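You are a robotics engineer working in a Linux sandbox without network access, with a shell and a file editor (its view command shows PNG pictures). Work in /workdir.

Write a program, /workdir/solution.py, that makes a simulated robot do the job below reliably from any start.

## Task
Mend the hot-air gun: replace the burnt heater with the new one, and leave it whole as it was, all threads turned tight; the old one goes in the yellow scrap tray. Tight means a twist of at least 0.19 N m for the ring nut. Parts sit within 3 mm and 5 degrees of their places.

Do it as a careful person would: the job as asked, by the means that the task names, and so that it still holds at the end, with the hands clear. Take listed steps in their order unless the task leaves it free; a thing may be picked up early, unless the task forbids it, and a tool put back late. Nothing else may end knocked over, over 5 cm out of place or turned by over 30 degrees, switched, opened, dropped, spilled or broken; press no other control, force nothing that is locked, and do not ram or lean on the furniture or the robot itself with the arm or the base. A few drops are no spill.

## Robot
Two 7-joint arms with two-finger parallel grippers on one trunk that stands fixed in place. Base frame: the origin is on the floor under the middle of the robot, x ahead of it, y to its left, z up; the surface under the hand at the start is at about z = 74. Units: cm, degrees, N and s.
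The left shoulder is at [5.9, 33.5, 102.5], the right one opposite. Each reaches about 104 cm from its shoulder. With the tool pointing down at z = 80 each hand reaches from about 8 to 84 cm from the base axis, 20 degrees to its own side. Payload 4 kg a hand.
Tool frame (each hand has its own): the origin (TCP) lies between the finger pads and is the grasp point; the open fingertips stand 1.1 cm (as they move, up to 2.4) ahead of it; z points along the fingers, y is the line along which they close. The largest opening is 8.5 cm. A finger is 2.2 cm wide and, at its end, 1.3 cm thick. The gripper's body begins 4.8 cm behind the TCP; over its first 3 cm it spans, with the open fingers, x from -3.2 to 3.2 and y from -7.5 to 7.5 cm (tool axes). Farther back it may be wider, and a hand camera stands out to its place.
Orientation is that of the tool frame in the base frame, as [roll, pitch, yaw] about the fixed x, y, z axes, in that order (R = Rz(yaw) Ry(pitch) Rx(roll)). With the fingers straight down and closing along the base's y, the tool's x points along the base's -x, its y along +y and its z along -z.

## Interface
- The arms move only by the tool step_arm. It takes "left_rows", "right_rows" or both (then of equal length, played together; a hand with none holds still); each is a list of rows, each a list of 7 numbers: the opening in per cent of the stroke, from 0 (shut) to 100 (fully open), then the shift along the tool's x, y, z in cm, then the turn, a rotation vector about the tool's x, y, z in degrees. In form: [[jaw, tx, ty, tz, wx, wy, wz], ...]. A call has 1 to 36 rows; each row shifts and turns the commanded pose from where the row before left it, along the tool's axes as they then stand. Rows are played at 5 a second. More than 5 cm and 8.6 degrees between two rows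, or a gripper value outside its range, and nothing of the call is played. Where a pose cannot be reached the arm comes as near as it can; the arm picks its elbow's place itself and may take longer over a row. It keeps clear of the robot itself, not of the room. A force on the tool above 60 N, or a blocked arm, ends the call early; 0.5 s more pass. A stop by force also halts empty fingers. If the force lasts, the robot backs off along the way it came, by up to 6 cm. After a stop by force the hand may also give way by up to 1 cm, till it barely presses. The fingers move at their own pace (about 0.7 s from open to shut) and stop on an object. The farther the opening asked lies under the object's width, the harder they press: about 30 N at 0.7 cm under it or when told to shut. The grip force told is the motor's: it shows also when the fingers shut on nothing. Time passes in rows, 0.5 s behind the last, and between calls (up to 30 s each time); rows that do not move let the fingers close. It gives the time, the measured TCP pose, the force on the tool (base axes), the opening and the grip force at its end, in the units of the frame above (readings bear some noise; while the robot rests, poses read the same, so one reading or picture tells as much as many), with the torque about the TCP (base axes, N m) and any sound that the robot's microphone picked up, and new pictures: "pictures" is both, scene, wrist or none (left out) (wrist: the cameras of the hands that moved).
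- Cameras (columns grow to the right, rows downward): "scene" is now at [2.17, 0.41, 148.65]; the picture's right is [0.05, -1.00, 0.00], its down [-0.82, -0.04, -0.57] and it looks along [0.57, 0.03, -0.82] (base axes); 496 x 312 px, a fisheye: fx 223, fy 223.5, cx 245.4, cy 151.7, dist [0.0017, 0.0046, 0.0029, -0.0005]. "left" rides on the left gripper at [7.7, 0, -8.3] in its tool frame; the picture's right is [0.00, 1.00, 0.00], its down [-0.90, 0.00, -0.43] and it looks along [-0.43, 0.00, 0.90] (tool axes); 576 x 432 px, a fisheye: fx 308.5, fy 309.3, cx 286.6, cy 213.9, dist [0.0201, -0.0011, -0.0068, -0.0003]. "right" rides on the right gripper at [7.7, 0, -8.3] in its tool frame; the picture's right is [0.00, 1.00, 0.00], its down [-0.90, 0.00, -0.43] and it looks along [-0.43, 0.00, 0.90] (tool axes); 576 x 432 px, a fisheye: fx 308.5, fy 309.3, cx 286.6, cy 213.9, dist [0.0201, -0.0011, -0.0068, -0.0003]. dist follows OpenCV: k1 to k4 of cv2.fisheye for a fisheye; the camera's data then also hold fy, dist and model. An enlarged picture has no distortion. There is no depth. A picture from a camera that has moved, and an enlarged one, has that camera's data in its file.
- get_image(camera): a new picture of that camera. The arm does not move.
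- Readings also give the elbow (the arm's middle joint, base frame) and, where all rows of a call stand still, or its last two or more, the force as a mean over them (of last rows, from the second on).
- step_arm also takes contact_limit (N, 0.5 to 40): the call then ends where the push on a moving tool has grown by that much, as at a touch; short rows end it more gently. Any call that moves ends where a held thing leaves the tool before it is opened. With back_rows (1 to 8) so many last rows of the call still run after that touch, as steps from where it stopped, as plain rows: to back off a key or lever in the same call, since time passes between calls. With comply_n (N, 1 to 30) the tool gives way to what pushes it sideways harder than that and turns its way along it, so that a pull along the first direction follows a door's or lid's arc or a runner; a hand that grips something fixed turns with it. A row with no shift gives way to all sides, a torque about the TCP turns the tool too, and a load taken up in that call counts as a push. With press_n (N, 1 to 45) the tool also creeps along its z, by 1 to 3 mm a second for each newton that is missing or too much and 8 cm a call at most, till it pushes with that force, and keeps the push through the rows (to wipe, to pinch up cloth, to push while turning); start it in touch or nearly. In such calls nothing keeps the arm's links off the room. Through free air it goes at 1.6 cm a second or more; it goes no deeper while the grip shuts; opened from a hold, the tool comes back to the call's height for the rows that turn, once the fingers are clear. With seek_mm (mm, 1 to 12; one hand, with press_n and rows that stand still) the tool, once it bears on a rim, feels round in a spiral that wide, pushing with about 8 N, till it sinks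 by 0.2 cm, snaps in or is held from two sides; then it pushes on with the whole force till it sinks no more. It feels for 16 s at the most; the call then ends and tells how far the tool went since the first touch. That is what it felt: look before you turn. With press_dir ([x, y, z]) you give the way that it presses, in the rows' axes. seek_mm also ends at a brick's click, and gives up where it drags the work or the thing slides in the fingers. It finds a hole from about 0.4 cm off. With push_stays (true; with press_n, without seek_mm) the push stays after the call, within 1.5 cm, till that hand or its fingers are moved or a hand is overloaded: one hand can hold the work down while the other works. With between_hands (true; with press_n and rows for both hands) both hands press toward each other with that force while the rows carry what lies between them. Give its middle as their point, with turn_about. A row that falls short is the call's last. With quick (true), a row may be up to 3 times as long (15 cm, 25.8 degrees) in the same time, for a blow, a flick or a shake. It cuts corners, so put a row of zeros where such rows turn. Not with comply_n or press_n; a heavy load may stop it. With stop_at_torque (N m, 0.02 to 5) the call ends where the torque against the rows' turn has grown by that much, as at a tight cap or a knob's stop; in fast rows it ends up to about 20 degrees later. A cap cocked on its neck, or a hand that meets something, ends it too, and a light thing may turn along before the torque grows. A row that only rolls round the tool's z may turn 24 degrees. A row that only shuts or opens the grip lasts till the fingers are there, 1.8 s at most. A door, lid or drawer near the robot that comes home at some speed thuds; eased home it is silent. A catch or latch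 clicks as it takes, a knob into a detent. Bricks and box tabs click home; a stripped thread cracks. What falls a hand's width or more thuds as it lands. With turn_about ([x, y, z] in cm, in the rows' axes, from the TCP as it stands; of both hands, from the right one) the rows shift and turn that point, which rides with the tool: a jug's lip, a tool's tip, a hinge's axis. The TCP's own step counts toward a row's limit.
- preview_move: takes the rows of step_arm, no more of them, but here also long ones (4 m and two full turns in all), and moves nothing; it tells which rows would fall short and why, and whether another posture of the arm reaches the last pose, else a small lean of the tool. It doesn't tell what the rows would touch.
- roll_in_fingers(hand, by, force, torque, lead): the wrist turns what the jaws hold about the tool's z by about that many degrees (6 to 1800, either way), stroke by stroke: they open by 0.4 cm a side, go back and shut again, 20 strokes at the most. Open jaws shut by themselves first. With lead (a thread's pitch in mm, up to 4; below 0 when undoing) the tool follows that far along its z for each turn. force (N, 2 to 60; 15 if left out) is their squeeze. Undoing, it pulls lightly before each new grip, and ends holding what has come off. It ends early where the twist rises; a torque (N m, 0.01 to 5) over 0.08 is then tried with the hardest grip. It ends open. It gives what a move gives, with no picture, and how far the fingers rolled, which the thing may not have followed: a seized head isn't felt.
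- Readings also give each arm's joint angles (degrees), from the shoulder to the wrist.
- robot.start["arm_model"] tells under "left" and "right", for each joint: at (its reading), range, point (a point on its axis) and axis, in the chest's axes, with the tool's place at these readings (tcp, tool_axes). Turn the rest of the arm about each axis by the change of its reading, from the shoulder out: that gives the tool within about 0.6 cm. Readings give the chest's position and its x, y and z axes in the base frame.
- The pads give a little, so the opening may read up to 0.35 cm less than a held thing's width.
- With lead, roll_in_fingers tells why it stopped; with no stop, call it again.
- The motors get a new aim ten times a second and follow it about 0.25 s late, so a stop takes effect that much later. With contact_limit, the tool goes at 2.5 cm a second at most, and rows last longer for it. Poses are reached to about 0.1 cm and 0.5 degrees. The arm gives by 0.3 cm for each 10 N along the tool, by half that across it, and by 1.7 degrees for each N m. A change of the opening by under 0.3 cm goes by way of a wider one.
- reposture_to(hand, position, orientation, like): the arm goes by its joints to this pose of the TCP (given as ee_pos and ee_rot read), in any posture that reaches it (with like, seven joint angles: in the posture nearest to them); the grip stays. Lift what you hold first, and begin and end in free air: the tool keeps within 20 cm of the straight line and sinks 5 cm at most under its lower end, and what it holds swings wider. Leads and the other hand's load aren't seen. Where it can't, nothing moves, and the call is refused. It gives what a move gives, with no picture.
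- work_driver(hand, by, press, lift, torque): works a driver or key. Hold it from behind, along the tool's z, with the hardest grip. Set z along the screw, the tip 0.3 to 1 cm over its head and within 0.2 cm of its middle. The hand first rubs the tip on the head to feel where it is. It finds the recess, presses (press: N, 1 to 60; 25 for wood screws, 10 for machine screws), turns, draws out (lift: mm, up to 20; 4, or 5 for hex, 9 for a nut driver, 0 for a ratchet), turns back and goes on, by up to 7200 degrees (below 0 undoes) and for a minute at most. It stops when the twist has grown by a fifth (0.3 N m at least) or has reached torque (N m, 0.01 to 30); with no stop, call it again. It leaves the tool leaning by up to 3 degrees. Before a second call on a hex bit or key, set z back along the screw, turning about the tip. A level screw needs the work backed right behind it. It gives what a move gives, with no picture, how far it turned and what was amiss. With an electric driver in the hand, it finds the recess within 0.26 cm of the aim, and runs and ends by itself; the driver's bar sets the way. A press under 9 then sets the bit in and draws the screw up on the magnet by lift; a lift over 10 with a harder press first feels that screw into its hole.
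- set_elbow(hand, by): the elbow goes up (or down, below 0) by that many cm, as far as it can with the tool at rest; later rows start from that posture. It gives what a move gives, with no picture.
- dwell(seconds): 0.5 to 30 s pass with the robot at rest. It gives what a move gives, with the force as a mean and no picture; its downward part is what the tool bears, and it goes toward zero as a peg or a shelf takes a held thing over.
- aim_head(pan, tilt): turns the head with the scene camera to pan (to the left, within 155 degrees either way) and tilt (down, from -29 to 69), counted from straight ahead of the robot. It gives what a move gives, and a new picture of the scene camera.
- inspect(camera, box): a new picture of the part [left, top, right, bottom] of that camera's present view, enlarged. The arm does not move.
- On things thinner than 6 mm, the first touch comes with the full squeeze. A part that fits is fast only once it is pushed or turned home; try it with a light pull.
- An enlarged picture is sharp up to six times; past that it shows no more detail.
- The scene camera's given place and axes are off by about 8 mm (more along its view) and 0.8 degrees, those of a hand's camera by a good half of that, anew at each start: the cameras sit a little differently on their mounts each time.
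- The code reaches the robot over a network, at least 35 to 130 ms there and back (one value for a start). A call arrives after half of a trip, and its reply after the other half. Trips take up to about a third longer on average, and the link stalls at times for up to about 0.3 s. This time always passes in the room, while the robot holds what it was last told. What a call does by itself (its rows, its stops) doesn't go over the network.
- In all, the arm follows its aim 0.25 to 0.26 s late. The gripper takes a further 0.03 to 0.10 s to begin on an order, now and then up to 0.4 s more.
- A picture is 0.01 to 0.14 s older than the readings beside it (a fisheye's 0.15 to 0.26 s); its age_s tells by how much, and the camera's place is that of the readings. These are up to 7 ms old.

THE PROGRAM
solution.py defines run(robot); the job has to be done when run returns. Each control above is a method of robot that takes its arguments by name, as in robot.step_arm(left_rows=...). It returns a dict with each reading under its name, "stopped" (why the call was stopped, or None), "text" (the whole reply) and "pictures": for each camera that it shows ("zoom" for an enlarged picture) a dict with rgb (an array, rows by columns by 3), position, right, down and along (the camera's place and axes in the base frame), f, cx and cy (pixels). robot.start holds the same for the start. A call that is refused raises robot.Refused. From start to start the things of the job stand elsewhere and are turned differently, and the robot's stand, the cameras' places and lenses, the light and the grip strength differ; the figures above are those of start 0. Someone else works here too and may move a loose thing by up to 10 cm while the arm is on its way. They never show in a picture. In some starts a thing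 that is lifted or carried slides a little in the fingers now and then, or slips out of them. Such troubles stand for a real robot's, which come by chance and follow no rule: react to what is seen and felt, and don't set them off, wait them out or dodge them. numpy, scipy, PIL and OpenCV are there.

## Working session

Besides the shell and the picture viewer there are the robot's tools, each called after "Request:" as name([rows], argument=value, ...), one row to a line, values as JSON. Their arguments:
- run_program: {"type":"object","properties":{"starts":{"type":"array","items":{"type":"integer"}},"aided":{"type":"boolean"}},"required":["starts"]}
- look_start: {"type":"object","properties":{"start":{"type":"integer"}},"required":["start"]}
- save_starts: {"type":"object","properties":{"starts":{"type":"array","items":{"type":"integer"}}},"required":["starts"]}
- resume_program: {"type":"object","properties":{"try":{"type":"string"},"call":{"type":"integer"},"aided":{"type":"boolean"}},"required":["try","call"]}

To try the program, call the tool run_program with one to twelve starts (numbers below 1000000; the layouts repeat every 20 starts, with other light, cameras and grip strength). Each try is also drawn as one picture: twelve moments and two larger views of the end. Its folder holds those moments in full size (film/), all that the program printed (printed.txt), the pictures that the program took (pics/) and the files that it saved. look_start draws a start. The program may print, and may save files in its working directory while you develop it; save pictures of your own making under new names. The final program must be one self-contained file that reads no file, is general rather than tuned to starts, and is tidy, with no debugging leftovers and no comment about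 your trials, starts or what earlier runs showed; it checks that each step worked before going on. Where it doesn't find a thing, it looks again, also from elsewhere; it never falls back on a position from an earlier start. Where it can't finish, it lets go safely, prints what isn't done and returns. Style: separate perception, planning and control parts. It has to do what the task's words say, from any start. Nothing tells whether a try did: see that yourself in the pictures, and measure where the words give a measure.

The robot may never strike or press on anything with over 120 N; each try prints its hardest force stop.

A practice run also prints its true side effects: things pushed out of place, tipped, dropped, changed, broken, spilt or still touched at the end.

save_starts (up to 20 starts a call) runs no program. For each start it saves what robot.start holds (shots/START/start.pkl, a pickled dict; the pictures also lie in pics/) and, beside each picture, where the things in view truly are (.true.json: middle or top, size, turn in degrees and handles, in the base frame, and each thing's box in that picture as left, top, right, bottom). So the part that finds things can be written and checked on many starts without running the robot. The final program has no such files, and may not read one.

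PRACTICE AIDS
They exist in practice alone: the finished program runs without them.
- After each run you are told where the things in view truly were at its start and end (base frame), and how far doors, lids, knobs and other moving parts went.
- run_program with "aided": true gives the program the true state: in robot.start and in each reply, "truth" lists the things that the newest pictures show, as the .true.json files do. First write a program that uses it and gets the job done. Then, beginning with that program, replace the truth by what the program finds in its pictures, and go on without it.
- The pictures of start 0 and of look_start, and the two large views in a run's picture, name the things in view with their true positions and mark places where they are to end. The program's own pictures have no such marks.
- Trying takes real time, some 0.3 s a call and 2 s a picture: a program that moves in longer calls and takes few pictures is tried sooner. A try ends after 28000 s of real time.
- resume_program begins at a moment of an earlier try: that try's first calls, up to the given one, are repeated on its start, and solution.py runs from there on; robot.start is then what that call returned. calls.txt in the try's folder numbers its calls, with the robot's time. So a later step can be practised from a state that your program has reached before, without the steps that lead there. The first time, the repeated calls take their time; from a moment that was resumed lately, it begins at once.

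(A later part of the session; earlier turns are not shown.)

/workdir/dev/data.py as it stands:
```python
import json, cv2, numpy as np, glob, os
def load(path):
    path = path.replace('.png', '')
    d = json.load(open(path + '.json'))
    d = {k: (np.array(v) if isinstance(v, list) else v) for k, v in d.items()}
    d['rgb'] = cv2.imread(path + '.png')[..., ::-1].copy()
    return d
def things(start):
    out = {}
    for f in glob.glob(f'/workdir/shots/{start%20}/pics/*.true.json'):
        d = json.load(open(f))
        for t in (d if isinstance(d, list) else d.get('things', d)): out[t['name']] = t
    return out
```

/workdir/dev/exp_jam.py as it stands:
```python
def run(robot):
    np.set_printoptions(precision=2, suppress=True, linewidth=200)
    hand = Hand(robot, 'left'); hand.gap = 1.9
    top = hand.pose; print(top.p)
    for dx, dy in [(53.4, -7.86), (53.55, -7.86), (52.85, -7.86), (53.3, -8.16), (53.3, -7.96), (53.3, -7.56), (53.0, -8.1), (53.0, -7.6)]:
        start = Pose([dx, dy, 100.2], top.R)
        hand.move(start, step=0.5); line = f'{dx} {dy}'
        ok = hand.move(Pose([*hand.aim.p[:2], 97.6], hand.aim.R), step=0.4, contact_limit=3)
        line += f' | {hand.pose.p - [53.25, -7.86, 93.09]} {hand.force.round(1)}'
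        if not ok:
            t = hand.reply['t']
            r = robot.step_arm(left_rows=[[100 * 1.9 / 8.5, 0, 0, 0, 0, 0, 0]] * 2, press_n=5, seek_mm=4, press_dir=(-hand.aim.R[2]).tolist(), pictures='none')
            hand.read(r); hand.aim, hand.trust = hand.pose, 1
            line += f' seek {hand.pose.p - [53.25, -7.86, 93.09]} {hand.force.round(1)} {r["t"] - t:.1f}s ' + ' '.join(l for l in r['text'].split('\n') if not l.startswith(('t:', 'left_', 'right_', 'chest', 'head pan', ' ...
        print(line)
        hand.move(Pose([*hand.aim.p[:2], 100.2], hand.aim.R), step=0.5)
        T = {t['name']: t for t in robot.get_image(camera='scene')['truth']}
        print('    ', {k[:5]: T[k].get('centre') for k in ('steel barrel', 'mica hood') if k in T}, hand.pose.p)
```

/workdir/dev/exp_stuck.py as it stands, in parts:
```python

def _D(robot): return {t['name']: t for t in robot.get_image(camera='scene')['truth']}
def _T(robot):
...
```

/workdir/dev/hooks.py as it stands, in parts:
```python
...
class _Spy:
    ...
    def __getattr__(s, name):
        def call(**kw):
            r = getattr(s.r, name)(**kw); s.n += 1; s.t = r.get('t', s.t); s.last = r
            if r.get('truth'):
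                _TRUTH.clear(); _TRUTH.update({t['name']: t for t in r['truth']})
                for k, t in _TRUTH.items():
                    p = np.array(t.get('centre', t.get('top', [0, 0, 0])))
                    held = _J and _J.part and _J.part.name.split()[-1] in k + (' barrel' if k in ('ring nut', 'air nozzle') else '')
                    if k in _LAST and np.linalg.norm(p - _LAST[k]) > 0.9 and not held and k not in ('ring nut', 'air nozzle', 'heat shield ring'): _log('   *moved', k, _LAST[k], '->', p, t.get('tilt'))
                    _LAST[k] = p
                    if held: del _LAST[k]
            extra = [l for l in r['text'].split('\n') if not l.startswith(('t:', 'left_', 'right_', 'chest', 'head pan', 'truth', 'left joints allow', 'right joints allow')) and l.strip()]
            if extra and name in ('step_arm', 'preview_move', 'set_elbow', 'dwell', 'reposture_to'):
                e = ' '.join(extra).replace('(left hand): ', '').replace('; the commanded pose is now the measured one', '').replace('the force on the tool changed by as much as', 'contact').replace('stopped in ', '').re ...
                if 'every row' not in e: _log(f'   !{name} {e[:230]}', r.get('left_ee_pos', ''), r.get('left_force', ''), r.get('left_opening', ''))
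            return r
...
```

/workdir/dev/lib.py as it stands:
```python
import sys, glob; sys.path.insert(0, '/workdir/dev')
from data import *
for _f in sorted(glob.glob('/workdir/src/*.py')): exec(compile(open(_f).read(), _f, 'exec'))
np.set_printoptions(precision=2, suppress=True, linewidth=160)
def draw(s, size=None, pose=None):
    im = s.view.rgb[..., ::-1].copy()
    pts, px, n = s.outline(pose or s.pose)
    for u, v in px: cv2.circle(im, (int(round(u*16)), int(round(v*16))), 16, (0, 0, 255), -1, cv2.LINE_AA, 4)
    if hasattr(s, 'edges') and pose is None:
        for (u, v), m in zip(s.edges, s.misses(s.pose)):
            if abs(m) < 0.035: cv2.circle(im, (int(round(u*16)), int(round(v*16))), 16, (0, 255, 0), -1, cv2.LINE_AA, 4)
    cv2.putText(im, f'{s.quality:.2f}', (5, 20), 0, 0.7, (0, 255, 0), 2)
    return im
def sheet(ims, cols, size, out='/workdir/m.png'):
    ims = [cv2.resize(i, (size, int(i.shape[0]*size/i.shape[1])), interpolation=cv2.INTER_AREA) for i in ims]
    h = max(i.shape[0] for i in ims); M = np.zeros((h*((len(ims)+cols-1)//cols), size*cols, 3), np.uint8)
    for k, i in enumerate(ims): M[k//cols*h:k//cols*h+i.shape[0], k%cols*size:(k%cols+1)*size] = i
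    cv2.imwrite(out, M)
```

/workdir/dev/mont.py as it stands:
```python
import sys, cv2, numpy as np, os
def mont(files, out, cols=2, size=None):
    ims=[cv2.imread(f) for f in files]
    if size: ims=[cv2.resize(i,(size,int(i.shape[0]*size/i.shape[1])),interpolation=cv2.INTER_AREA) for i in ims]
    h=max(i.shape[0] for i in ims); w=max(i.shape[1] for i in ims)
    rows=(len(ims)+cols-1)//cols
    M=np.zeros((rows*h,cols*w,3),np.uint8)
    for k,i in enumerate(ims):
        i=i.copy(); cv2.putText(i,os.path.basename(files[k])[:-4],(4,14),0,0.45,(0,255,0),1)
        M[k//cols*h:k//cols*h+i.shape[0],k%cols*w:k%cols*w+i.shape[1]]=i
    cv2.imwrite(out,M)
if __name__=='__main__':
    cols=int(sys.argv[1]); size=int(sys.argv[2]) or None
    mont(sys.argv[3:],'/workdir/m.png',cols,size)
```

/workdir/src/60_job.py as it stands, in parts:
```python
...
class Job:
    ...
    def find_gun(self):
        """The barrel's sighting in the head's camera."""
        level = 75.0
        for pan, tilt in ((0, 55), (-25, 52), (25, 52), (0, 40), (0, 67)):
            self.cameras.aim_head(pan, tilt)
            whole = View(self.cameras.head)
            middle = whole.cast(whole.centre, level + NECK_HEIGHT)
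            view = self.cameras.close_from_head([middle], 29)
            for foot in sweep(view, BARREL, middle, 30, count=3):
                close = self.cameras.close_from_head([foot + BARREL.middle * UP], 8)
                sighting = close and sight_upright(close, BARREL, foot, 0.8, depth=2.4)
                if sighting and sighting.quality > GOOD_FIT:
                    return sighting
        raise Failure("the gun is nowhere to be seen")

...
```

View /workdir/m.png

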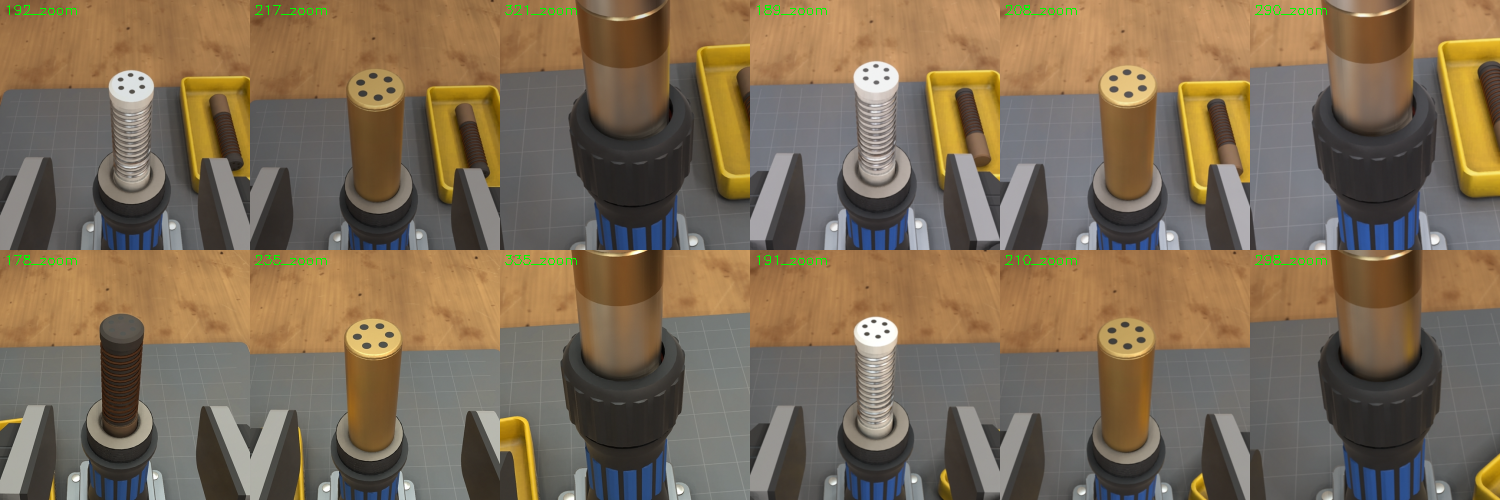

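```bash
cd /workdir; for s in 124 127 132; do echo == $s; awk '{print $4}' runs/047_start$s/calls.txt | sed -e 's/step_arm/s/; s/inspect/i/; s/get_image/g/; s/preview_move/p/; s/reposture_to/R/; s/set_elbow/E/; s/aim_head/H/' | tr -d '\n'; echo; done; echo == 131; awk '{print $4}' runs/047_start131/calls.txt | sed -e 's/step_arm/s/; s/inspect/i/; s/get_image/g/; s/preview_move/p/; s/reposture_to/R/; s/set_elbow/E/; s/aim_head/H/' | tr -d '\n'; echo
```

```text
== 124
sHiiRsgisgisgissisiiisiissssssssssssssssssssssssssssssssssssssssssssssssssssssiissisiisiiisiisiisisssssisiisssiisisssssisiisssiipssigsssssgsiiisisssisiiisssssiisisssisiiissssiiisssssiisisssisiiissssiiissssiiissssiiisssssiisiissssssssssssssssssssssssssssssssssssssssssssssssssssiss
== 127
sHiiRsgisgisgissisiiisgsgsiissssssssssssssssssssssssssssssssssssssssssssssssssssssiissisiisiiisiisiisisssssisiisssiisisssssisiisssiipsigsssssgsiiisisssisiiisssssiisisssisiiisssssiisisssisiiissssiiissssiiissssiiissssiiisssssiisiissssssssssssssssssssssssssssssssssssssssssssssssssssssssssiss
== 132
sHiiRsgisgisgissisiiisiissssssssssssssssssssssssssssssssssssssssssssssssssssssssssssssssssssiissisiisiiiisiisiisiisisssssisiisssiisisssssisiisiisiisssiipsigsssssgsiiisisssisiiisssssiisisssisiiisssssiisisssisiiisssssiisiissssssssssssssssssssssssssssssssssssssssssssssssssssssssssssssssssssssiss
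== 131
sHiiRsgisgisgissisiiisiissssssssssssssssssssssssssssssssssssssssssssssssssssssiissisiisiiisiisiisisssssisiisssiisisssssisiisssiipsigsssssgsiiisisssisiiisssssiisisssisiiisssssiisisssisiiisssssiisiissssssssssssssssssssssssssssssssssssssssssssssssssssiss
```

```bash
cd /workdir/dev; python3 - <<'E'
from lib import *
from mont import mont
d='/workdir/runs/047_start132/pics/'
zs=[f for f in sorted(glob.glob(d+'*zoom.png')) if load(f)['position'][2]<125 and 110<int(f.split('/')[-1][:3])<240]
print(len(zs))
mont(zs,'/workdir/m.png',8,190)
E
```

```text
24
```

View /workdir/m.png

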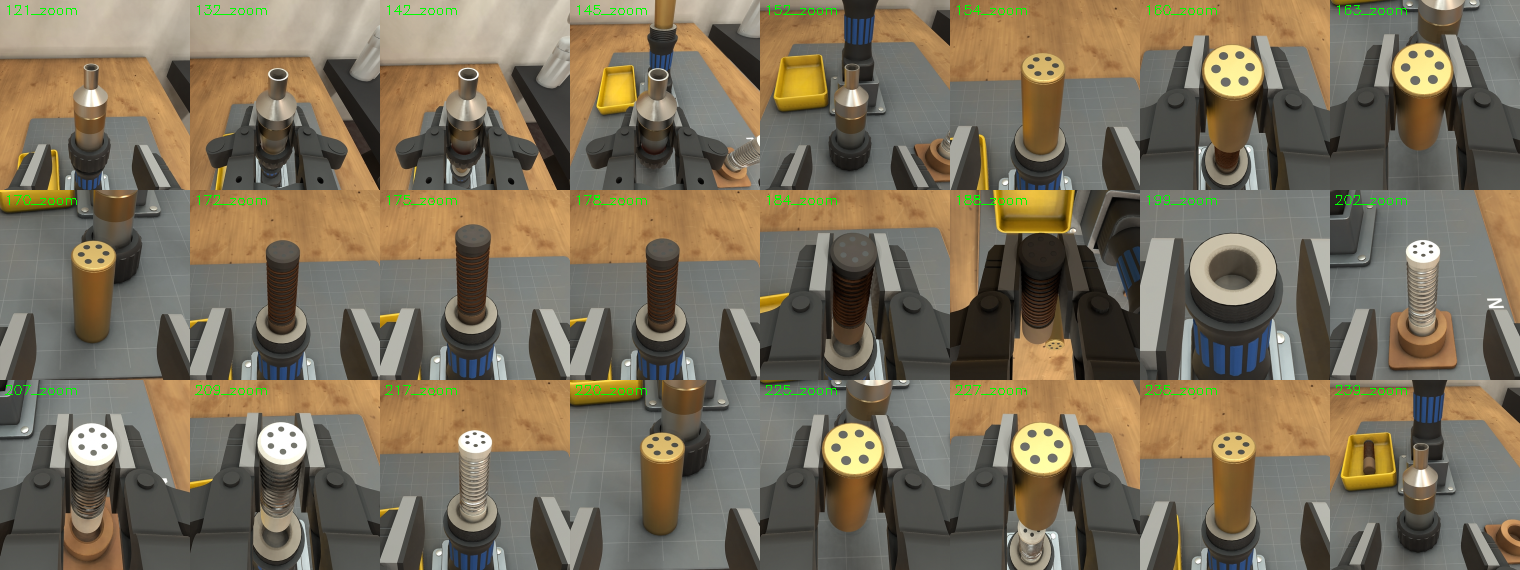

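```bash
cd /workdir; cat src/30_vision.py; cat src/50_control.py; cat dev/lib.py
```

```text
# ======================================================================================
# Perception: cameras and edge fitting
# ======================================================================================
class View:
    """A picture and its camera. mount (shift, turn; in the camera's axes) corrects the camera's given place."""

    def __init__(self, picture, mount=np.zeros(6)):
        self.picture, self.rgb = picture, picture.get("rgb")
        axes = np.array([picture["right"], picture["down"], picture["along"]], float).T
        self.given = Pose(picture["position"], Rotation.from_matrix(axes).as_matrix())
        self.eye = self.given @ Pose(mount[:3], turn(mount[3:]))
        self.focal = np.array([picture["f"], picture.get("fy", picture["f"])], float)
        self.centre = np.array([picture["cx"], picture["cy"]], float)
        self.bend = np.array(picture["dist"], float) if picture.get("model") == "fisheye" else None

    def project(self, points):
        q = self.eye.inward(points)
        if self.bend is None:
            return q[..., :2] / np.maximum(q[..., 2:], 1e-3) * self.focal + self.centre
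        off_axis = np.hypot(q[..., 0], q[..., 1]) + 1e-12
        angle = np.arctan2(off_axis, q[..., 2])
        bent = angle * np.polyval([*self.bend[::-1], 1], np.minimum(angle, 1.6) ** 2)
        return q[..., :2] * (bent / off_axis)[..., None] * self.focal + self.centre

    def cast(self, pixels, height):
        """Where the rays through these pixels meet the level plane at that height."""
        q = (np.asarray(pixels, float) - self.centre) / self.focal
        depth = np.ones(q.shape[:-1])
        if self.bend is not None:
            bent = np.hypot(q[..., 0], q[..., 1]) + 1e-12
            angle = bent
            for _ in range(4):
                angle = bent / np.polyval([*self.bend[::-1], 1], angle ** 2)
            q, depth = q * (np.sin(angle) / bent)[..., None], np.cos(angle)
        rays = np.concatenate([q, depth[..., None]], -1) @ self.eye.R.T
        return self.eye.p + rays * ((height - self.eye.p[2]) / np.minimum(rays[..., 2:], -1e-3))

    def scale(self, point):
        """Pixels for each cm at that point."""
        ray = unit(point - self.eye.p)
        across = unit(np.cross(ray, self.eye.R[:, 1]))
        return float(np.linalg.norm(self.project(point + 0.1 * across) - self.project(point)) / 0.1)

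    def shows(self, pixels, margin=2):
        return np.all((pixels > margin) & (pixels < np.array(self.rgb.shape[1::-1]) - 1 - margin), -1)


def sample(image, pixels):
    """The image's values at these pixels, zero outside it."""
    grid = np.asarray(pixels, np.float32).reshape(-1, pixels.shape[-2], 2)
    values = cv2.remap(image, grid, None, cv2.INTER_LINEAR, borderMode=cv2.BORDER_CONSTANT)
    return values.reshape(pixels.shape[:-1] + image.shape[2:])


def edge_field(image, blur, faint):
    """For each pixel the edge's strength times the cosine and the sine of twice its direction.

    With faint, the strength levels off at 1 for steps well over that contrast.
    """
    smooth = cv2.GaussianBlur(image, (0, 0), max(blur, 0.5))
    gain = max(blur, 0.8) * 2.5 / 8
    gx, gy = (cv2.Sobel(smooth, cv2.CV_32F, *order) * gain for order in ((1, 0), (0, 1)))
    xx, yy, xy = (gx * gx).sum(2), (gy * gy).sum(2), (gx * gy).sum(2)
    field = np.dstack([xx - yy, 2 * xy])
    return field / (xx + yy + faint ** 2)[..., None] if faint else field


def doubled(normals):
    return np.stack([normals[..., 0] ** 2 - normals[..., 1] ** 2, 2 * normals[..., 0] * normals[..., 1]], -1)


def balanced(normals):
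    """Doubled normals, weighted so that every direction counts alike and a mere straight line scores low."""
    twice = doubled(normals)
    weights = 1 / (3 + np.exp(8 * (twice @ twice.T - 1)).sum(1))
    return twice * (weights / (weights.sum() + 0.3))[:, None]


def lattice(reach, step):
    """Offsets on a grid of three dimensions."""
    ticks = [np.arange(-int(r / s + 0.5), int(r / s + 0.5) + 1) * s for r, s in zip(reach, step)]
    return np.stack(np.meshgrid(*ticks, indexing="ij"), -1).reshape(-1, 3)


def nudged(pose, change, pivot, axes=np.eye(3)):
    """The pose shifted by change[:3] and turned by change[3:] about its point at height pivot, in those axes."""
    R = turn(axes @ change[3:6]) @ pose.R
    return Pose(pose.along(pivot) + axes @ change[:3] - pivot * R[:, 2], R)


def coaxial(pose, other):
    """The pose, brought onto the other's foot and axis without a spin."""
    return Pose(other.p, turn(np.degrees(np.cross(pose.R[:, 2], other.R[:, 2]))) @ pose.R)


def behind_hand(points, eye, tool, gap):
    """Which of the points the fingers and the palm hide from the eye."""
    middles, halves = (boxes[:5] for boxes in hand_boxes(gap))
    rays = tool.inward(points[:, None] + unit(eye - points)[:, None] * np.linspace(0.4, 9, 18)[:, None])
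    return (np.abs(rays[:, :, None] - middles) < halves - 0.05).all(3).any((1, 2))


class Sighting:
    """One shape, matched to the edges in one view. hand: the pose and opening of a hand that may hide some of it."""

    def __init__(self, view, shape, pose, image=None, hand=None):
        self.view, self.shape, self.pose, self.hand = view, shape, pose, hand
        self.image = np.log(view.rgb.astype(np.float32) + 12) if image is None else image
        self.scale = view.scale(pose.along(shape.middle))
        self.quality = 0.0

    def outline(self, pose, marks=True):
        """The shape's edge points, their pixels and the edges' normals in the picture."""
        points, tangents = self.shape.outline(pose.inward(self.view.eye.p), marks)
        if self.hand:
            shown = ~behind_hand(pose.outward(points), self.view.eye.p, *self.hand)
            points, tangents = points[shown], tangents[shown]
        pixels = self.view.project(pose.outward(points))
        course = unit(self.view.project(pose.outward(points + 0.01 * tangents)) - pixels)
        return points, pixels, course[:, ::-1] * [1, -1]

    def search(self, offsets, step, turns=(np.zeros(3),), pivot=0.0):
        """Moves the pose to the offset, turn and spin at which the outline lies best on edges."""
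        field = edge_field(self.image, 0.7 * step * self.scale, 0.06)

        def scores(pose, shifts, marks=True):
            points, _, normals = self.outline(pose, marks)
            if not len(points):
                return np.zeros(len(shifts))
            pixels = self.view.project(pose.outward(points) + shifts[:, None])
            return (sample(field, pixels) * balanced(normals)).sum((1, 2))

        trials = []
        for change in turns:
            pose = nudged(self.pose, np.r_[0, 0, 0, change], pivot)
            batches = np.array_split(offsets, 1 + len(offsets) // 2000)
            score = np.concatenate([scores(pose, batch, marks=False) for batch in batches])
            best = offsets[np.argsort(-score)[:150]]
            for spin in self.shape.spins:
                spun = Pose(pose.p, pose.R @ turn([0, 0, spin]))
                score = scores(spun, best)
                trials.append((score.max(), spun.shifted(best[score.argmax()])))
        score, self.pose = max(trials, key=lambda trial: trial[0])
        return score

    def match(self, field, reach):
        """Pairs each point of the outline with the best edge across it within reach."""
        points, pixels, normals = self.outline(self.pose)
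        self.expected = max(len(points), 1)
        steps = np.linspace(-1, 1, 21) * max(reach * self.scale, 2.0)
        probes = pixels[:, None] + normals[:, None] * steps[:, None]
        values = sample(field, probes) if len(points) else np.zeros((0, 21, 2))
        across = (values * doubled(normals)[:, None]).sum(2)
        strength = np.sqrt(np.maximum(across, 0))
        left, here, right = strength[:, :-2], strength[:, 1:-1], strength[:, 2:]
        aligned = across[:, 1:-1] > 0.6 * np.linalg.norm(values[:, 1:-1], axis=2)
        merit = np.where((here >= left) & (here > right) & aligned & (here > 0.035), np.sqrt(here), 0)
        merit = merit * (1 - 0.6 * (steps[1:-1] / steps[-1]) ** 2)
        row, best = np.arange(len(points)), merit.argmax(1)
        a, b, c = left[row, best], here[row, best], right[row, best]
        offset = steps[best + 1] + (steps[1] - steps[0]) * 0.5 * (a - c) / np.minimum(a - 2 * b + c, -1e-6)
        keep = (merit[row, best] > 0) & self.view.shows(pixels, 3)
        self.points, self.normals = points[keep], normals[keep]
        self.edges = (pixels + normals * offset[:, None])[keep]

    def misses(self, pose, view=None):
        """How far, in cm, the matched edges lie from the outline at that pose."""
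        pixels = (view or self.view).project(pose.outward(self.points))
        return ((pixels - self.edges) * self.normals).sum(1) / self.scale

    def refine(self, spread, axes=np.eye(3), pivot=0.0, prior=None, grain=0.02):
        """Fits the pose to the edges. spread: how far it may stray from the prior (three shifts, three turns)."""
        self.bounds = (prior or self.pose, np.asarray(spread, float), axes, pivot)
        grain = max(grain, 0.4 / self.scale)
        field = edge_field(self.image, grain * self.scale, 0)
        for reach in (8, 5, 3, 3):
            self.match(field, reach * grain)
            if len(self.points) < 12:
                return self
            self.pose = solve(self.misses, self.pose, grain * reach / 3, *self.bounds)
        self.quality = float((np.abs(self.misses(self.pose)) < 1.6 * grain).sum() / self.expected)
        return self


def softened(misses):
    """Residuals whose squares give Cauchy's loss, so that stray edges count little."""
    return 0.5 * np.sign(misses) * np.sqrt(np.log1p(misses ** 2))


def solve(misses, start, grain, prior, spread, axes, pivot):
    """The pose near start with the least misses."""
    lean = np.degrees(np.cross(prior.R[:, 2], start.R[:, 2]))
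    strayed = np.r_[(start.along(pivot) - prior.along(pivot)) @ axes, lean @ axes]

    def errors(change):
        return np.r_[softened(misses(nudged(start, change, pivot, axes)) / grain), (strayed + change) / spread]

    return nudged(start, least_squares(errors, np.zeros(6), max_nfev=12).x, pivot, axes)


def fuse(first, second):
    """The one pose that suits the edges of both sightings of a thing."""
    def misses(pose):
        return np.concatenate([s.misses(coaxial(s.pose, pose)) for s in (first, second)])

    pose = first.pose
    for grain in (0.4, 0.12, 0.04):
        pose = solve(misses, pose, grain, *first.bounds)
    return pose


def calibrate(sightings, foot, slack):
    """Finds a camera's true mount from its sightings of an upright thing that stands within slack of that foot.

    Gives the mount and the thing's foot.
    """
    def errors(x):
        misses = [s.misses(coaxial(s.pose, Pose(x[6:])), View(s.view.picture, x[:6])) for s in sightings]
        return np.r_[x[:3] / 0.6, x[3:6] / 0.8, (x[6:] - foot) / slack, softened(np.concatenate(misses) / grain)]

    x = np.r_[np.zeros(6), foot]
    for grain in (0.5, 0.1, 0.03):
        x = least_squares(errors, x, max_nfev=20).x
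    return x[:6], x[6:]


def sweep(view, shape, centre, reach, count=4, tile=5.0, step=0.16):
    """The likeliest places of an upright shape whose foot is level with centre and within reach of it."""
    probe = Sighting(view, shape, Pose(centre))
    offsets = lattice((tile / 2, tile / 2, 0), (step, step, 1))
    fields, found = {}, []
    for middle in centre + lattice((reach, reach, 0), (tile, tile, 1)):
        top = middle + shape.height * UP
        if not view.shows(view.project(top), -10) or view.eye.inward(top)[2] < 3:
            continue
        level = int(round(2 * np.log2(max(0.6 * step * view.scale(top), 0.5))))
        if level not in fields:
            fields[level] = edge_field(probe.image, 2 ** (level / 2), 0.06)
        points, _, normals = probe.outline(Pose(middle), marks=False)
        pixels = view.project(points + middle + offsets[:, None])
        score = (sample(fields[level], pixels) * balanced(normals)).sum((1, 2))
        found.append((score.max(), middle + offsets[score.argmax()]))
    places = []
    for _, place in sorted(found, key=lambda pair: -pair[0]):
        if len(places) < count and all(np.linalg.norm(place - other) > 1.5 for other in places):
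            places.append(place)
    return places


# ======================================================================================
# Control: one hand and the cameras
# ======================================================================================
class Hand:
    """One arm with its gripper. Rows are steps from the commanded pose, so that pose is followed here."""

    def __init__(self, robot, side):
        self.robot, self.side = robot, side
        self.read(robot.start)
        self.aim, self.trust, self.gap = self.pose, 1, min(self.opening, FULL_GAP)

    def read(self, reply):
        self.reply = reply
        angles = reply[f"{self.side}_ee_rot"]
        self.pose = Pose(reply[f"{self.side}_ee_pos"], Rotation.from_euler("xyz", angles, degrees=True).as_matrix())
        self.force, self.torque = np.array(reply[f"{self.side}_force"]), np.array(reply[f"{self.side}_torque"])
        self.opening, self.elbow = reply[f"{self.side}_opening"], np.array(reply[f"{self.side}_elbow"])

    def rows(self, poses, gaps):
        return [[float(v) for v in (np.clip(100 * gap / FULL_GAP, 0, 100), *a.inward(b.p), *turn_between(a.R, b.R))]
                for a, b, gap in zip([self.aim] + poses, poses, gaps)]

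    def play(self, poses, gaps=None, **options):
        """Goes through the poses, a row each. True if it came to the last one."""
        gaps = gaps or [self.gap] * len(poses)
        for first in range(0, len(poses), 36):
            batch = poses[first:first + 36]
            rows = self.rows(batch, gaps[first:])
            self.read(self.robot.step_arm(**{f"{self.side}_rows": rows}, pictures="none", **options))
            self.gap = gaps[first + len(batch) - 1]
            miss = self.pose.p - batch[-1].p
            twist = turn_between(batch[-1].R, self.pose.R)
            if self.reply["stopped"] or np.linalg.norm(miss) > 0.7 or np.linalg.norm(twist) > 3:
                self.aim, self.trust = self.pose, 1
                return False
            if np.abs(np.array(rows)[:, 1:]).max() > 1e-6:
                self.trust = min(self.trust + 1, 8)
                self.aim = Pose(batch[-1].p + miss / self.trust, batch[-1].R @ turn(twist / self.trust))
        return True

    def move(self, *corners, step=3.0, gap=None, **options):
        """Goes in straight lines by way of the corners, and rests a moment at each."""
        poses = [self.aim]
        for corner in corners:
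            if np.linalg.norm(turn_between(poses[-1].R, corner.R)) < 0.3:
                corner = Pose(corner.p, poses[-1].R)
            poses += glide(poses[-1], corner, step)
            poses.append(poses[-1])
        return self.play(poses[1:], [self.gap if gap is None else gap] * (len(poses) - 1), **options)

    def can_follow(self, *corners):
        """Asks the robot whether the whole way is in reach."""
        poses = [self.aim]
        for corner in corners:
            poses += glide(poses[-1], corner, step=12, swing=20)
        rows = self.rows(poses[1:], [self.gap] * len(poses))
        return "short" not in self.robot.preview_move(**{f"{self.side}_rows": rows})["text"]

    def take_posture(self, pose, joints):
        """Goes by its joints to the pose, in the posture nearest to those angles."""
        angles = Rotation.from_matrix(pose.R).as_euler("xyz", degrees=True)
        with contextlib.suppress(self.robot.Refused):
            self.read(self.robot.reposture_to(hand=self.side, position=pose.p.tolist(), orientation=angles.tolist(), like=joints))
        self.aim, self.trust = self.pose, 1

    def set_gap(self, gap):
        self.play([self.aim], [gap])

    def raise_elbow(self, least):
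        if self.elbow[2] < least:
            try:
                self.read(self.robot.set_elbow(hand=self.side, by=float(least + 8 - self.elbow[2])))
            except self.robot.Refused:
                return
            self.aim, self.trust = self.pose, 1


class Cameras:
    """Takes pictures with the head's camera and with that of the working hand."""

    def __init__(self, robot, hand):
        self.robot, self.hand = robot, hand
        self.lens = robot.start["pictures"][hand.side]
        self.head = robot.start["pictures"]["scene"]
        self.rig = hand.pose.inverse() @ View(self.lens).given
        self.mount, self.head_mount = np.zeros(6), np.zeros(6)

    def tool_at(self, view):
        """Where the tool was when the hand's camera took this picture."""
        return view.given @ self.rig.inverse()

    def from_tool(self, tool):
        """The view, without a picture, of the hand's camera at that pose of the tool."""
        eye = tool @ self.rig
        return View({**self.lens, "position": eye.p, **dict(zip(("right", "down", "along"), eye.R.T))}, self.mount)

    def wide(self):
        side = self.hand.side
        return View(self.robot.get_image(camera=side)["pictures"][side], self.mount)

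    def aim_head(self, pan, tilt):
        self.head = self.robot.aim_head(pan=pan, tilt=tilt)["pictures"]["scene"]

    def enlarged(self, camera, whole, points, margin):
        """A square part of the whole view that holds the points with margin cm round them; None if they don't show."""
        points = np.array(points)
        pixels = whole.project(points)
        if not whole.shows(pixels.mean(0), 10):
            return None
        pads = np.array([[margin * whole.scale(point)] for point in points])
        low, high = (pixels - pads).min(0), (pixels + pads).max(0)
        size = np.array(whole.rgb.shape[1::-1])
        half = np.clip((high - low).max() / 2, size[0] / 12, size[1] / 2 - 1)
        middle = np.clip((low + high) / 2, half, size - half)
        box = [int(v) for v in (*(middle - half), *(middle + half))]
        return self.robot.inspect(camera=camera, box=box)["pictures"]["zoom"]

    def close(self, points, margin):
        picture = self.enlarged(self.hand.side, self.from_tool(self.hand.pose), points, margin)
        return picture and View(picture, self.mount)

    def close_from_head(self, points, margin):
        picture = self.enlarged("scene", View(self.head, self.head_mount), points, margin)
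        return picture and View(picture, self.head_mount)

    def upright(self, shape, foot, reach=1.0, **options):
        """Looks for an upright shape near that place. Gives its sighting if it is there."""
        view = self.close([foot + shape.height * UP, foot + shape.hull[0, 0] * UP], shape.radius + reach + 0.3)
        sighting = view and sight_upright(view, shape, foot, reach, **options)
        return sighting if sighting and sighting.quality > GOOD_FIT else None

    def with_head(self, sighting):
        """The sighting's pose, made exact along the hand camera's line of sight by the head's view from the side."""
        pose, shape = sighting.pose, sighting.shape
        view = self.close_from_head([pose.along(shape.middle)], 7)
        if view is None:
            return pose
        second = Sighting(view, shape, pose, hand=(self.hand.pose, self.hand.opening))
        second.search(lattice((0.5, 0.5, 0), (0.07, 0.07, 1)) @ view.eye.R.T, 0.07)
        prior, spread, axes, pivot = sighting.bounds
        second.refine(np.r_[0.3, 0.3, 0.3, spread[3:]], axes, pivot)
        return fuse(sighting, second) if second.quality > 0.45 else pose
import sys, glob; sys.path.insert(0, '/workdir/dev')
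from data import *
for _f in sorted(glob.glob('/workdir/src/*.py')): exec(compile(open(_f).read(), _f, 'exec'))
np.set_printoptions(precision=2, suppress=True, linewidth=160)
def draw(s, size=None, pose=None):
    im = s.view.rgb[..., ::-1].copy()
    pts, px, n = s.outline(pose or s.pose)
    for u, v in px: cv2.circle(im, (int(round(u*16)), int(round(v*16))), 16, (0, 0, 255), -1, cv2.LINE_AA, 4)
    if hasattr(s, 'edges') and pose is None:
        for (u, v), m in zip(s.edges, s.misses(s.pose)):
            if abs(m) < 0.035: cv2.circle(im, (int(round(u*16)), int(round(v*16))), 16, (0, 255, 0), -1, cv2.LINE_AA, 4)
    cv2.putText(im, f'{s.quality:.2f}', (5, 20), 0, 0.7, (0, 255, 0), 2)
    return im
def sheet(ims, cols, size, out='/workdir/m.png'):
    ims = [cv2.resize(i, (size, int(i.shape[0]*size/i.shape[1])), interpolation=cv2.INTER_AREA) for i in ims]
    h = max(i.shape[0] for i in ims); M = np.zeros((h*((len(ims)+cols-1)//cols), size*cols, 3), np.uint8)
    for k, i in enumerate(ims): M[k//cols*h:k//cols*h+i.shape[0], k%cols*size:(k%cols+1)*size] = i
    cv2.imwrite(out, M)
```

```bash
cd /workdir; cat src/20_shapes.py; sed -n 1,110p src/35_scene.py; sed -n 1,130p src/40_planning.py
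```

```text
# ======================================================================================
# Perception: shapes of the parts
# ======================================================================================
def circle(radius, height, centre=(0.0, 0.0), spacing=0.14):
    """Points and tangents of a level circle."""
    a = np.linspace(0, 2 * np.pi, max(8, int(2 * np.pi * radius / spacing)), endpoint=False)
    points = np.stack([centre[0] + radius * np.cos(a), centre[1] + radius * np.sin(a), 0 * a + height], 1)
    return points, np.stack([-np.sin(a), np.cos(a), 0 * a], 1)


class Lathed:
    """A part that is round about its axis.

    hull: (height, radius) from foot to top; rims: (height, radius) of circles that show;
    flanks: (height, radius, height, radius) of walls whose outline shows;
    holes: (height, pitch radius, radius) of the six holes in its top.
    """
    spins = (0,)

    def __init__(self, hull, rims, flanks, holes=None):
        self.hull, self.rims, self.flanks, self.holes = np.array(hull, float), rims, flanks, holes
        self.height, self.radius = self.hull[-1, 0], self.hull[:, 1].max()
        self.middle = (self.hull[0, 0] + self.height) / 2
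        if holes:
            self.spins = range(0, 60, 10)

    def contains(self, points):
        radius = np.interp(points[..., 2], *self.hull.T, left=0, right=0)
        return np.hypot(points[..., 0], points[..., 1]) < radius - 0.04

    def outline(self, eye, marks=True):
        """Points and tangents of the edges that show from the eye, in the part's frame; marks: with the holes."""
        pieces = [circle(radius, height) for height, radius in self.rims]
        if self.holes and marks:
            height, pitch, radius = self.holes
            pieces += [circle(radius, height, pitch * towards(a)) for a in range(0, 360, 60)]
        for h0, r0, h1, r1 in self.flanks:
            cosine = (r0 + (r1 - r0) * (eye[2] - h0) / (h1 - h0)) / (np.hypot(*eye[:2]) + 1e-9)
            for side in (-1, 1) if abs(cosine) < 0.95 else ():
                out = towards(bearing(eye) + side * np.degrees(np.arccos(cosine)))
                low, high = r0 * out + h0 * UP, r1 * out + h1 * UP
                count = max(2, int(np.linalg.norm(np.cross(high - low, unit(eye - high))) / 0.14))
                pieces.append((np.linspace(low, high, count), np.tile(unit(high - low), (count, 1))))
        points, tangents = (np.concatenate(column) for column in zip(*pieces))
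        rays = points[:, None] + unit(eye - points)[:, None] * np.geomspace(0.15, 16, 36)[:, None]
        shown = ~self.contains(rays).any(1)
        return points[shown], tangents[shown]


class TrayShape:
    """The scrap tray; x runs along its length."""
    half, height, middle, floor = np.array([6.0, 3.5]), 2.4, 1.2, 0.4
    spins = (0,)

    def outline(self, eye, marks=True):
        points, tangents = [], []
        for along, across in ((0, 1), (1, 0)):
            for side in (-1, 1):
                facing = side * eye[across] > self.half[across]
                for t in np.arange(0.8 - self.half[along], self.half[along] - 0.7, 0.4):
                    point = np.array([0.0, 0.0, 0.0 if facing else self.height])
                    point[along], point[across] = t, side * (self.half[across] - 0.3 * facing)
                    points.append(point)
                    tangents.append(np.eye(3)[along])
        return np.array(points), np.array(tangents)


def hand_boxes(gap):
    """Middles and half sizes, in tool axes, of boxes that cover the hand at that opening."""
    tip, half = 2.4 - 1.3 * (gap / FULL_GAP) ** 2, gap / 2
    spans = [((-1.1, side * half, tip - 3.8), (1.1, side * (half + 1.3), tip)) for side in (-1, 1)]
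    spans += [((-1.9, side * half, -4.8), (1.9, side * (half + 3.2), tip - 3.6)) for side in (-1, 1)]
    wide = 6.3 + 1.2 * gap / FULL_GAP
    spans += [((-2.2, -wide, -9.5), (2.2, wide, -4.8)), ((-3.5, -3.8, -12), (3.5, 3.8, -4.8)),
              ((-4.4, -4.4, -33), (4.4, 4.4, -12)), ((-5.4, -2.5, -13.5), (0, 2.5, -7.8)), ((3, -2.4, -12), (10, 2.4, -6.6))]
    first, second = np.array(spans, float).transpose(1, 0, 2)
    return (first + second) / 2, np.abs(second - first) / 2


FULL_GAP = 8.5          # the fingers' widest opening
MAT_SIZE, MAT_THICKNESS = (27.5, 39.5), 0.9
NECK_HEIGHT = 13.7      # top of the handle's neck over the mat
RIBS_DEPTH = 4.5        # middle of the handle's blue ribs under the neck's top
SOCKET_DEPTH = 1.8      # how deep a heater sits in the neck
RACK_HEIGHT = 0.4       # foot of the new heater over the mat
NUT_HANG = 1.0          # how far the loose nut hangs under the barrel's foot
NUT_TRAVEL = 0.6        # the nut's way from loose to tight
THREAD_PITCH = 0.2

BARREL = Lathed(hull=[(0, 1.35), (7.78, 1.35), (8.7, 0.52), (10.2, 0.52)],
                rims=[(10.2, 0.52), (10.2, 0.42), (8.7, 0.52), (7.78, 1.35), (6.46, 1.35), (4.75, 1.35)],
                flanks=[(3.0, 1.35, 7.7, 1.35), (7.78, 1.35, 8.7, 0.52), (8.8, 0.52, 10.15, 0.52)])
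SEATED_HEATER = Lathed(hull=[(0, 0.85), (7.8, 0.85)], rims=[(7.68, 0.86)],
                       flanks=[(2.3, 0.83, 7.7, 0.83)], holes=(7.8, 0.45, 0.1))
HEATER = Lathed(hull=[(0, 0.85), (7.8, 0.85)], rims=[(7.68, 0.86), (0, 0.84)],
                flanks=[(0.1, 0.84, 7.7, 0.83)], holes=(7.8, 0.45, 0.1))
HOOD = Lathed(hull=[(0, 1.1), (6.2, 1.1)], rims=[(6.12, 1.09), (0, 1.1)],
              flanks=[(0.1, 1.1, 6.0, 1.1)], holes=(6.2, 0.61, 0.17))
LYING_BARREL = Lathed(hull=BARREL.hull, rims=[(10.2, 0.52), (8.7, 0.52), (7.78, 1.35), (6.46, 1.35)],
                      flanks=[(4.7, 1.35, 7.7, 1.35)] + BARREL.flanks[1:])
LYING_HEATER = Lathed(hull=[(0, 0.85), (2.45, 0.85), (2.45, 0.78), (7.3, 0.78), (7.3, 0.85), (7.8, 0.85)],
                      rims=[(7.77, 0.85), (0.03, 0.85)],
                      flanks=[(0.1, 0.85, 2.4, 0.85), (2.6, 0.78, 7.2, 0.78), (7.35, 0.85, 7.7, 0.85)])
LYING_HOOD = Lathed(hull=HOOD.hull, rims=[(6.17, 1.1), (0.03, 1.1)], flanks=[(0.1, 1.1, 6.1, 1.1)])
NECK = Lathed(hull=[(-2.5, 1.95), (-1.2, 1.95), (-1.2, 1.6), (0, 1.6)], rims=[(0, 1.6), (0, 1.0), (-1.2, 1.95)], flanks=[])
NUT = Lathed(hull=[(0, 2.1), (2.3, 2.1), (2.7, 1.7), (2.7, 1.35), (9, 1.35)], rims=[(2.7, 1.45), (0, 2.0)],
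             flanks=[(0.2, 2.12, 2.2, 2.12), (2.3, 2.05, 2.7, 1.75)])
TRAY = TrayShape()


# ======================================================================================
# Perception: the things on the bench
# ======================================================================================
GOOD_FIT = 0.55     # the share of an outline that has to lie on edges
SURE_FIT = 0.62     # the same where nothing tells beforehand that the thing is there
CLEAR_FIT = 0.76    # a fit that leaves no doubt, so that a search ends


def sight_lattice(view, point, reach, depth, step):
    """Offsets within reach across the line of sight to the point, and within depth along it."""
    ray = unit(point - view.eye.p)
    across = unit(np.cross(ray, view.eye.R[:, 1]))
    return lattice((reach, reach, depth), (step, step, 0.6)) @ np.array([across, np.cross(ray, across), ray])


def sight_upright(view, shape, foot, reach, depth=0.5, step=0.1):
    """Fits an upright shape whose foot is near that place."""
    sighting = Sighting(view, shape, Pose(foot))
    sighting.search(sight_lattice(view, foot + shape.middle * UP, reach, depth, step), step)
    return sighting.refine([1, 1, 1, 0.7, 0.7, 30], pivot=shape.middle)


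def sight_perched(view, shape, foot, rise):
    """Fits a shape that stands, upright or aslant, with its foot between that place and so much over it."""
    across = unit(np.cross(foot - view.eye.p, UP))
    offsets = lattice((0.7, 0, rise / 2 + 0.5), (0.14, 1, 0.14)) @ np.array([across, np.cross(UP, across), UP])
    leans = [lean for lean in lattice((35, 35, 0), (7, 7, 1)) if np.linalg.norm(lean) < 38]
    sighting = Sighting(view, shape, Pose(foot + rise / 2 * UP))
    sighting.search(offsets, 0.14, leans)
    return sighting.refine([0.7, 0.7, 1, 6, 6, 30], grain=0.03)


def lying(shape, middle, heading):
    """The pose of a shape that lies level with its middle there and its top toward that heading."""
    R = turn([0, 0, heading]) @ turn([0, 90, 0])
    return Pose(middle - shape.middle * R[:, 2], R)


def end_for_end(shape, pose):
    return pose.turned(180 * pose.R[:, 0], pose.along(shape.middle))


def sight_lying(view, shape, pose, reach, depth, hand=None):
    """Fits a shape that lies about there, level or propped on something."""
    middle, side = pose.along(shape.middle), unit(np.cross(UP, pose.R[:, 2]))
    turns = [swing * UP + tilt * side for swing in (-6, 0, 6) for tilt in range(-24, 25, 8)]
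    sighting = Sighting(view, shape, pose, hand=hand)
    sighting.search(sight_lattice(view, middle, reach, depth, 0.14), 0.14, turns, shape.middle)
    return sighting.refine([1, 1, 1, 8, 8, 1], sighting.pose.R, shape.middle, grain=0.04)


def find_lying(view, shape, spot):
    """Fits a shape that lies somewhere round that spot, whichever way it points."""
    rough = Sighting(view, shape, lying(shape, spot, 0))
    rough.search(lattice((3.6, 3.6, 0), (0.2, 0.2, 1)), 0.2, [heading * UP for heading in range(0, 360, 8)], shape.middle)
    ends = [rough.pose, end_for_end(shape, rough.pose)]
    return max((sight_lying(view, shape, pose, 1.2, 1.2) for pose in ends), key=lambda sighting: sighting.quality)


def is_pale(sighting):
    """Whether the thing is lighter than what lies round it, as the new heater is and the burnt one isn't."""
    axis = np.linspace(sighting.pose.along(0.5), sighting.pose.along(sighting.shape.height - 0.5), 30)
    return np.median(sample(sighting.image, sighting.view.project(axis)).mean(1)) > np.median(sighting.image.mean(2))


def shows_holes(view, shape, pose):
    """Whether the end that is taken for the top has the six holes in it."""
    height, pitch, _ = shape.holes
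    angles = np.arange(0, 360, 5)
    circles = lattice((0.15, 0.15, 0), (0.05, 0.05, 1))[:, None] + [pitch * towards(a) + height * UP for a in angles]
    light = sample(np.log(view.rgb.mean(2, dtype=np.float32) + 12), view.project(pose.outward(circles)))
    return np.abs(light @ np.exp(6j * np.radians(angles))).max() / len(angles) > 0.07


class GroundMap:
    """A view redrawn as seen from straight above, true for one height."""
    cell = 0.25

    def __init__(self, view, centre, reach=34.0):
        ticks = np.arange(-reach, reach, self.cell)
        self.corner = np.asarray(centre[:2]) - reach
        self.points = centre + np.stack([*np.meshgrid(ticks, ticks), np.zeros((len(ticks),) * 2)], -1)
        pixels = view.project(self.points)
        self.seen = view.shows(pixels)
        self.colour = sample(np.log(cv2.GaussianBlur(view.rgb.astype(np.float32), (0, 0), 1) + 12), pixels)
        self.distance = np.linalg.norm(self.points - centre, axis=2)

    def against_middle(self):
        """How much lighter each cell is than the ground round the middle, and how far its tint differs."""
        difference = self.colour - np.median(self.colour[self.seen & (self.distance > 6) & (self.distance < 13)], 0)
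        light = difference.mean(2)
        return light, np.linalg.norm(difference - light[..., None], axis=2)

    def cleaned(self, mask, close, clear):
        """The mask with gaps up to close cm filled and specks up to clear cm taken out."""
        mask = (mask & self.seen).astype(np.uint8)
        for operation, size in ((cv2.MORPH_CLOSE, close), (cv2.MORPH_OPEN, clear)):
            kernel = cv2.getStructuringElement(cv2.MORPH_ELLIPSE, (2 * int(size / self.cell / 2) + 1,) * 2)
            mask = cv2.morphologyEx(mask, operation, kernel)
        return mask

    def patches(self, mask, least):
        """The corner points of the hull of each patch of at least that many cm2, the largest first."""
        contours = cv2.findContours(mask, cv2.RETR_EXTERNAL, cv2.CHAIN_APPROX_SIMPLE)[0]
        contours = sorted((c for c in contours if cv2.contourArea(c) * self.cell ** 2 > least), key=cv2.contourArea)
        return [(cv2.convexHull(c)[:, 0] * self.cell + self.corner).astype(np.float32) for c in contours[::-1]]




# ======================================================================================
# Planning
# ======================================================================================
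SIDE_DIP = 20           # how far the hand points down when it holds an upright part
STAND_OFF = 7.0         # the hand looks at a part from this far back before it takes it
SHALLOW = 0.8           # the burnt heater is held this far out to the fingertips, to be laid down flat
LAYING_PLAY = 0.9       # how far the fingers open in the tray
PICKING_PLAY = 1.6      # how far they open round a part that lies
PICKING_HOVER = 6.0     # the hand looks at a lying part from this far over its grasp


class Part:
    """A loose part of the gun.

    grip: height of the grasp over its foot; seat: height of its foot over the neck when it is home;
    engage: how far it slides down over or into its mate; skirt: how far it reaches under its foot when carried;
    bulk: (height, radius) of balls that cover it; standing: what shows of it in its place, if not all;
    lying: what shows of it when it lies; holds: the heights at which it can be gripped then, the best first;
    dips: how far the hand may point down when it takes the part standing, the best first.
    """

    def __init__(self, name, shape, width, grip, seat, engage, bulk, lying, holds, skirt=0.0, standing=None, dips=(SIDE_DIP, 45, 70)):
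        self.name, self.shape, self.standing, self.lying = name, shape, standing or shape, lying
        self.width, self.grip, self.holds, self.dips = width, grip, holds, dips
        self.seat, self.engage, self.skirt, self.bulk = seat, engage, skirt, np.array(bulk, float)

    def balls(self, pose):
        return np.c_[pose.p + self.bulk[:, :1] * pose.R[:, 2], self.bulk[:, 1]]


def rod(radius, length):
    return [(h, radius) for h in np.linspace(radius, length - 0.6 * radius, int(length / radius) + 1)]


BARREL_SET = Part("barrel", BARREL, width=2.7, grip=4.6, seat=0.0, engage=6.2, skirt=NUT_HANG,
                  bulk=[(1.0, 2.2)] + rod(1.4, 9) + [(9.8, 0.6)], lying=LYING_BARREL, holds=(6.1, 6.8), dips=(SIDE_DIP,))
MICA_HOOD = Part("mica hood", HOOD, width=2.2, grip=4.4, seat=0.0, engage=6.0,
                 bulk=rod(1.1, 6.2), lying=LYING_HOOD, holds=(4.4, 5.1, 3.1, 1.2))
OLD_ELEMENT, NEW_ELEMENT = (Part(name, HEATER, width=1.7, grip=6.0, seat=-SOCKET_DEPTH, engage=SOCKET_DEPTH, standing=SEATED_HEATER,
                                 bulk=rod(0.85, 7.8), lying=LYING_HEATER, holds=(5.8, 4.5, 6.7, 3.0, 1.2))
                            for name in ("burnt heater", "new heater"))
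BOX_CORNERS = np.array(list(itertools.product((-1, 1), repeat=3)))


def ring(centre, radius, size):
    count = int(2 * np.pi * radius / size) + 1
    return np.array([[*(centre + radius * towards(a)), size] for a in np.linspace(0, 360, count, endpoint=False)])


class Bench:
    """What is known of the bench: the fixed things, and where each loose part is."""

    def __init__(self, neck):
        self.neck = np.array(neck, float)       # middle of the neck's top
        self.level = self.neck[2] - NECK_HEIGHT  # height of the mat
        self.mat = self.leaflet = self.tray = self.rack = None
        self.spots = []                         # where a part could stand, on the mat or on bare table
        self.places = {}                        # part: its pose, unless it is in the hand

    @property
    def centre(self):
        return self.neck * FLAT + self.level * UP

    def note(self, part, foot):
        """Notes where the part stands. If it sits in the gun, that also tells where the gun is now."""
        self.places[part] = Pose(foot)
        if self.in_gun(part):
            self.move_gun(foot)
            self.places[part] = Pose(foot)

    def in_gun(self, part):
        return part in self.places and self.places[part].p[2] > self.level + NECK_HEIGHT / 2

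    def is_home(self, part):
        return self.in_gun(part) and abs(self.places[part].p[2] - self.neck[2] - part.seat) < 0.3

    def neighbour(self, point, within, but):
        """The nearest other part that stands beside the gun within that distance of the point, or None."""
        distances = {part: np.linalg.norm((pose.p - point) * FLAT) for part, pose in self.places.items()
                     if part is not but and not self.in_gun(part)}
        return min((part for part in distances if distances[part] < within), key=distances.get, default=None)

    def in_tray(self, *points):
        return bool((np.abs(self.tray.inward(points)[:, :2]) < TRAY.half).all())

    def move_gun(self, point):
        """Takes in a point seen on the gun's axis.

        If it is near, it is averaged with what was known; if far off, the board has been pushed with all that is on it.
        """
        shift = (point - self.neck) * FLAT
        pushed = np.linalg.norm(shift) > 0.6
        if np.linalg.norm(shift) < 0.25:
            shift = 0.4 * shift
        for part, pose in self.places.items():
            if self.in_gun(part) or (pushed and self.on_mat(pose.p) > 0):
                self.places[part] = pose.shifted(shift)
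        self.neck = self.neck + shift
        if pushed:
            self.spots = ([spot + shift for spot in self.spots if self.on_mat(spot) > 0]
                          + [spot for spot in self.spots if max(self.on_mat(spot), self.on_mat(spot - shift)) < 0])
            self.mat, self.tray, self.rack = np.float32(self.mat + shift[:2]), self.tray.shifted(shift), self.rack + shift

    def balls(self, but=()):
        """Balls (x, y, z, radius) that cover everything that stands on the bench."""
        c = self.centre
        balls = [ring(c, 4.6, 0.8), ring(c + 3.4 * UP, 3.3, 1.0), ring(c + 5.6 * UP, 2.2, 1.1)]
        balls.append([[*(c + h * UP), 2.0] for h in np.arange(7, NECK_HEIGHT - 1, 1.3)])
        if self.rack is not None:
            balls += [ring(self.rack * FLAT + self.level * UP, 2.3, 0.7), [[*(self.rack + 0.4 * UP), 1.7]]]
        if self.tray is not None:
            x, y = TRAY.half - 0.2
            corners = [(x, y), (-x, y), (-x, -y), (x, -y), (x, y)]
            edge = np.concatenate([np.linspace(a, b, 20) for a, b in zip(corners, corners[1:])])
            for height in (TRAY.height - 0.2, 1.0):
                balls.append(np.c_[self.tray.outward(np.c_[edge, np.full(len(edge), height)]), np.full(len(edge), 0.2)])
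        balls += [part.balls(pose) for part, pose in self.places.items() if part not in but]
        return np.concatenate(balls)

    def room(self, tool, gap, balls, load=None, floor=True):
        """The least distance from the hand, and from the load (its balls in tool axes), to anything."""
        middles, halves = hand_boxes(gap)
        local = tool.inward(balls[:, :3])
        beyond = np.abs(local[:, None] - middles) - halves
        outside = np.linalg.norm(np.maximum(beyond, 0), axis=2) + np.minimum(beyond.max(2), 0)
        room = (outside - balls[:, 3:]).min()
        corners = tool.outward(middles[:, None] + halves[:, None] * BOX_CORNERS)
        room = min(room, corners[0 if floor else 2:, :, 2].min() - self.level)
```

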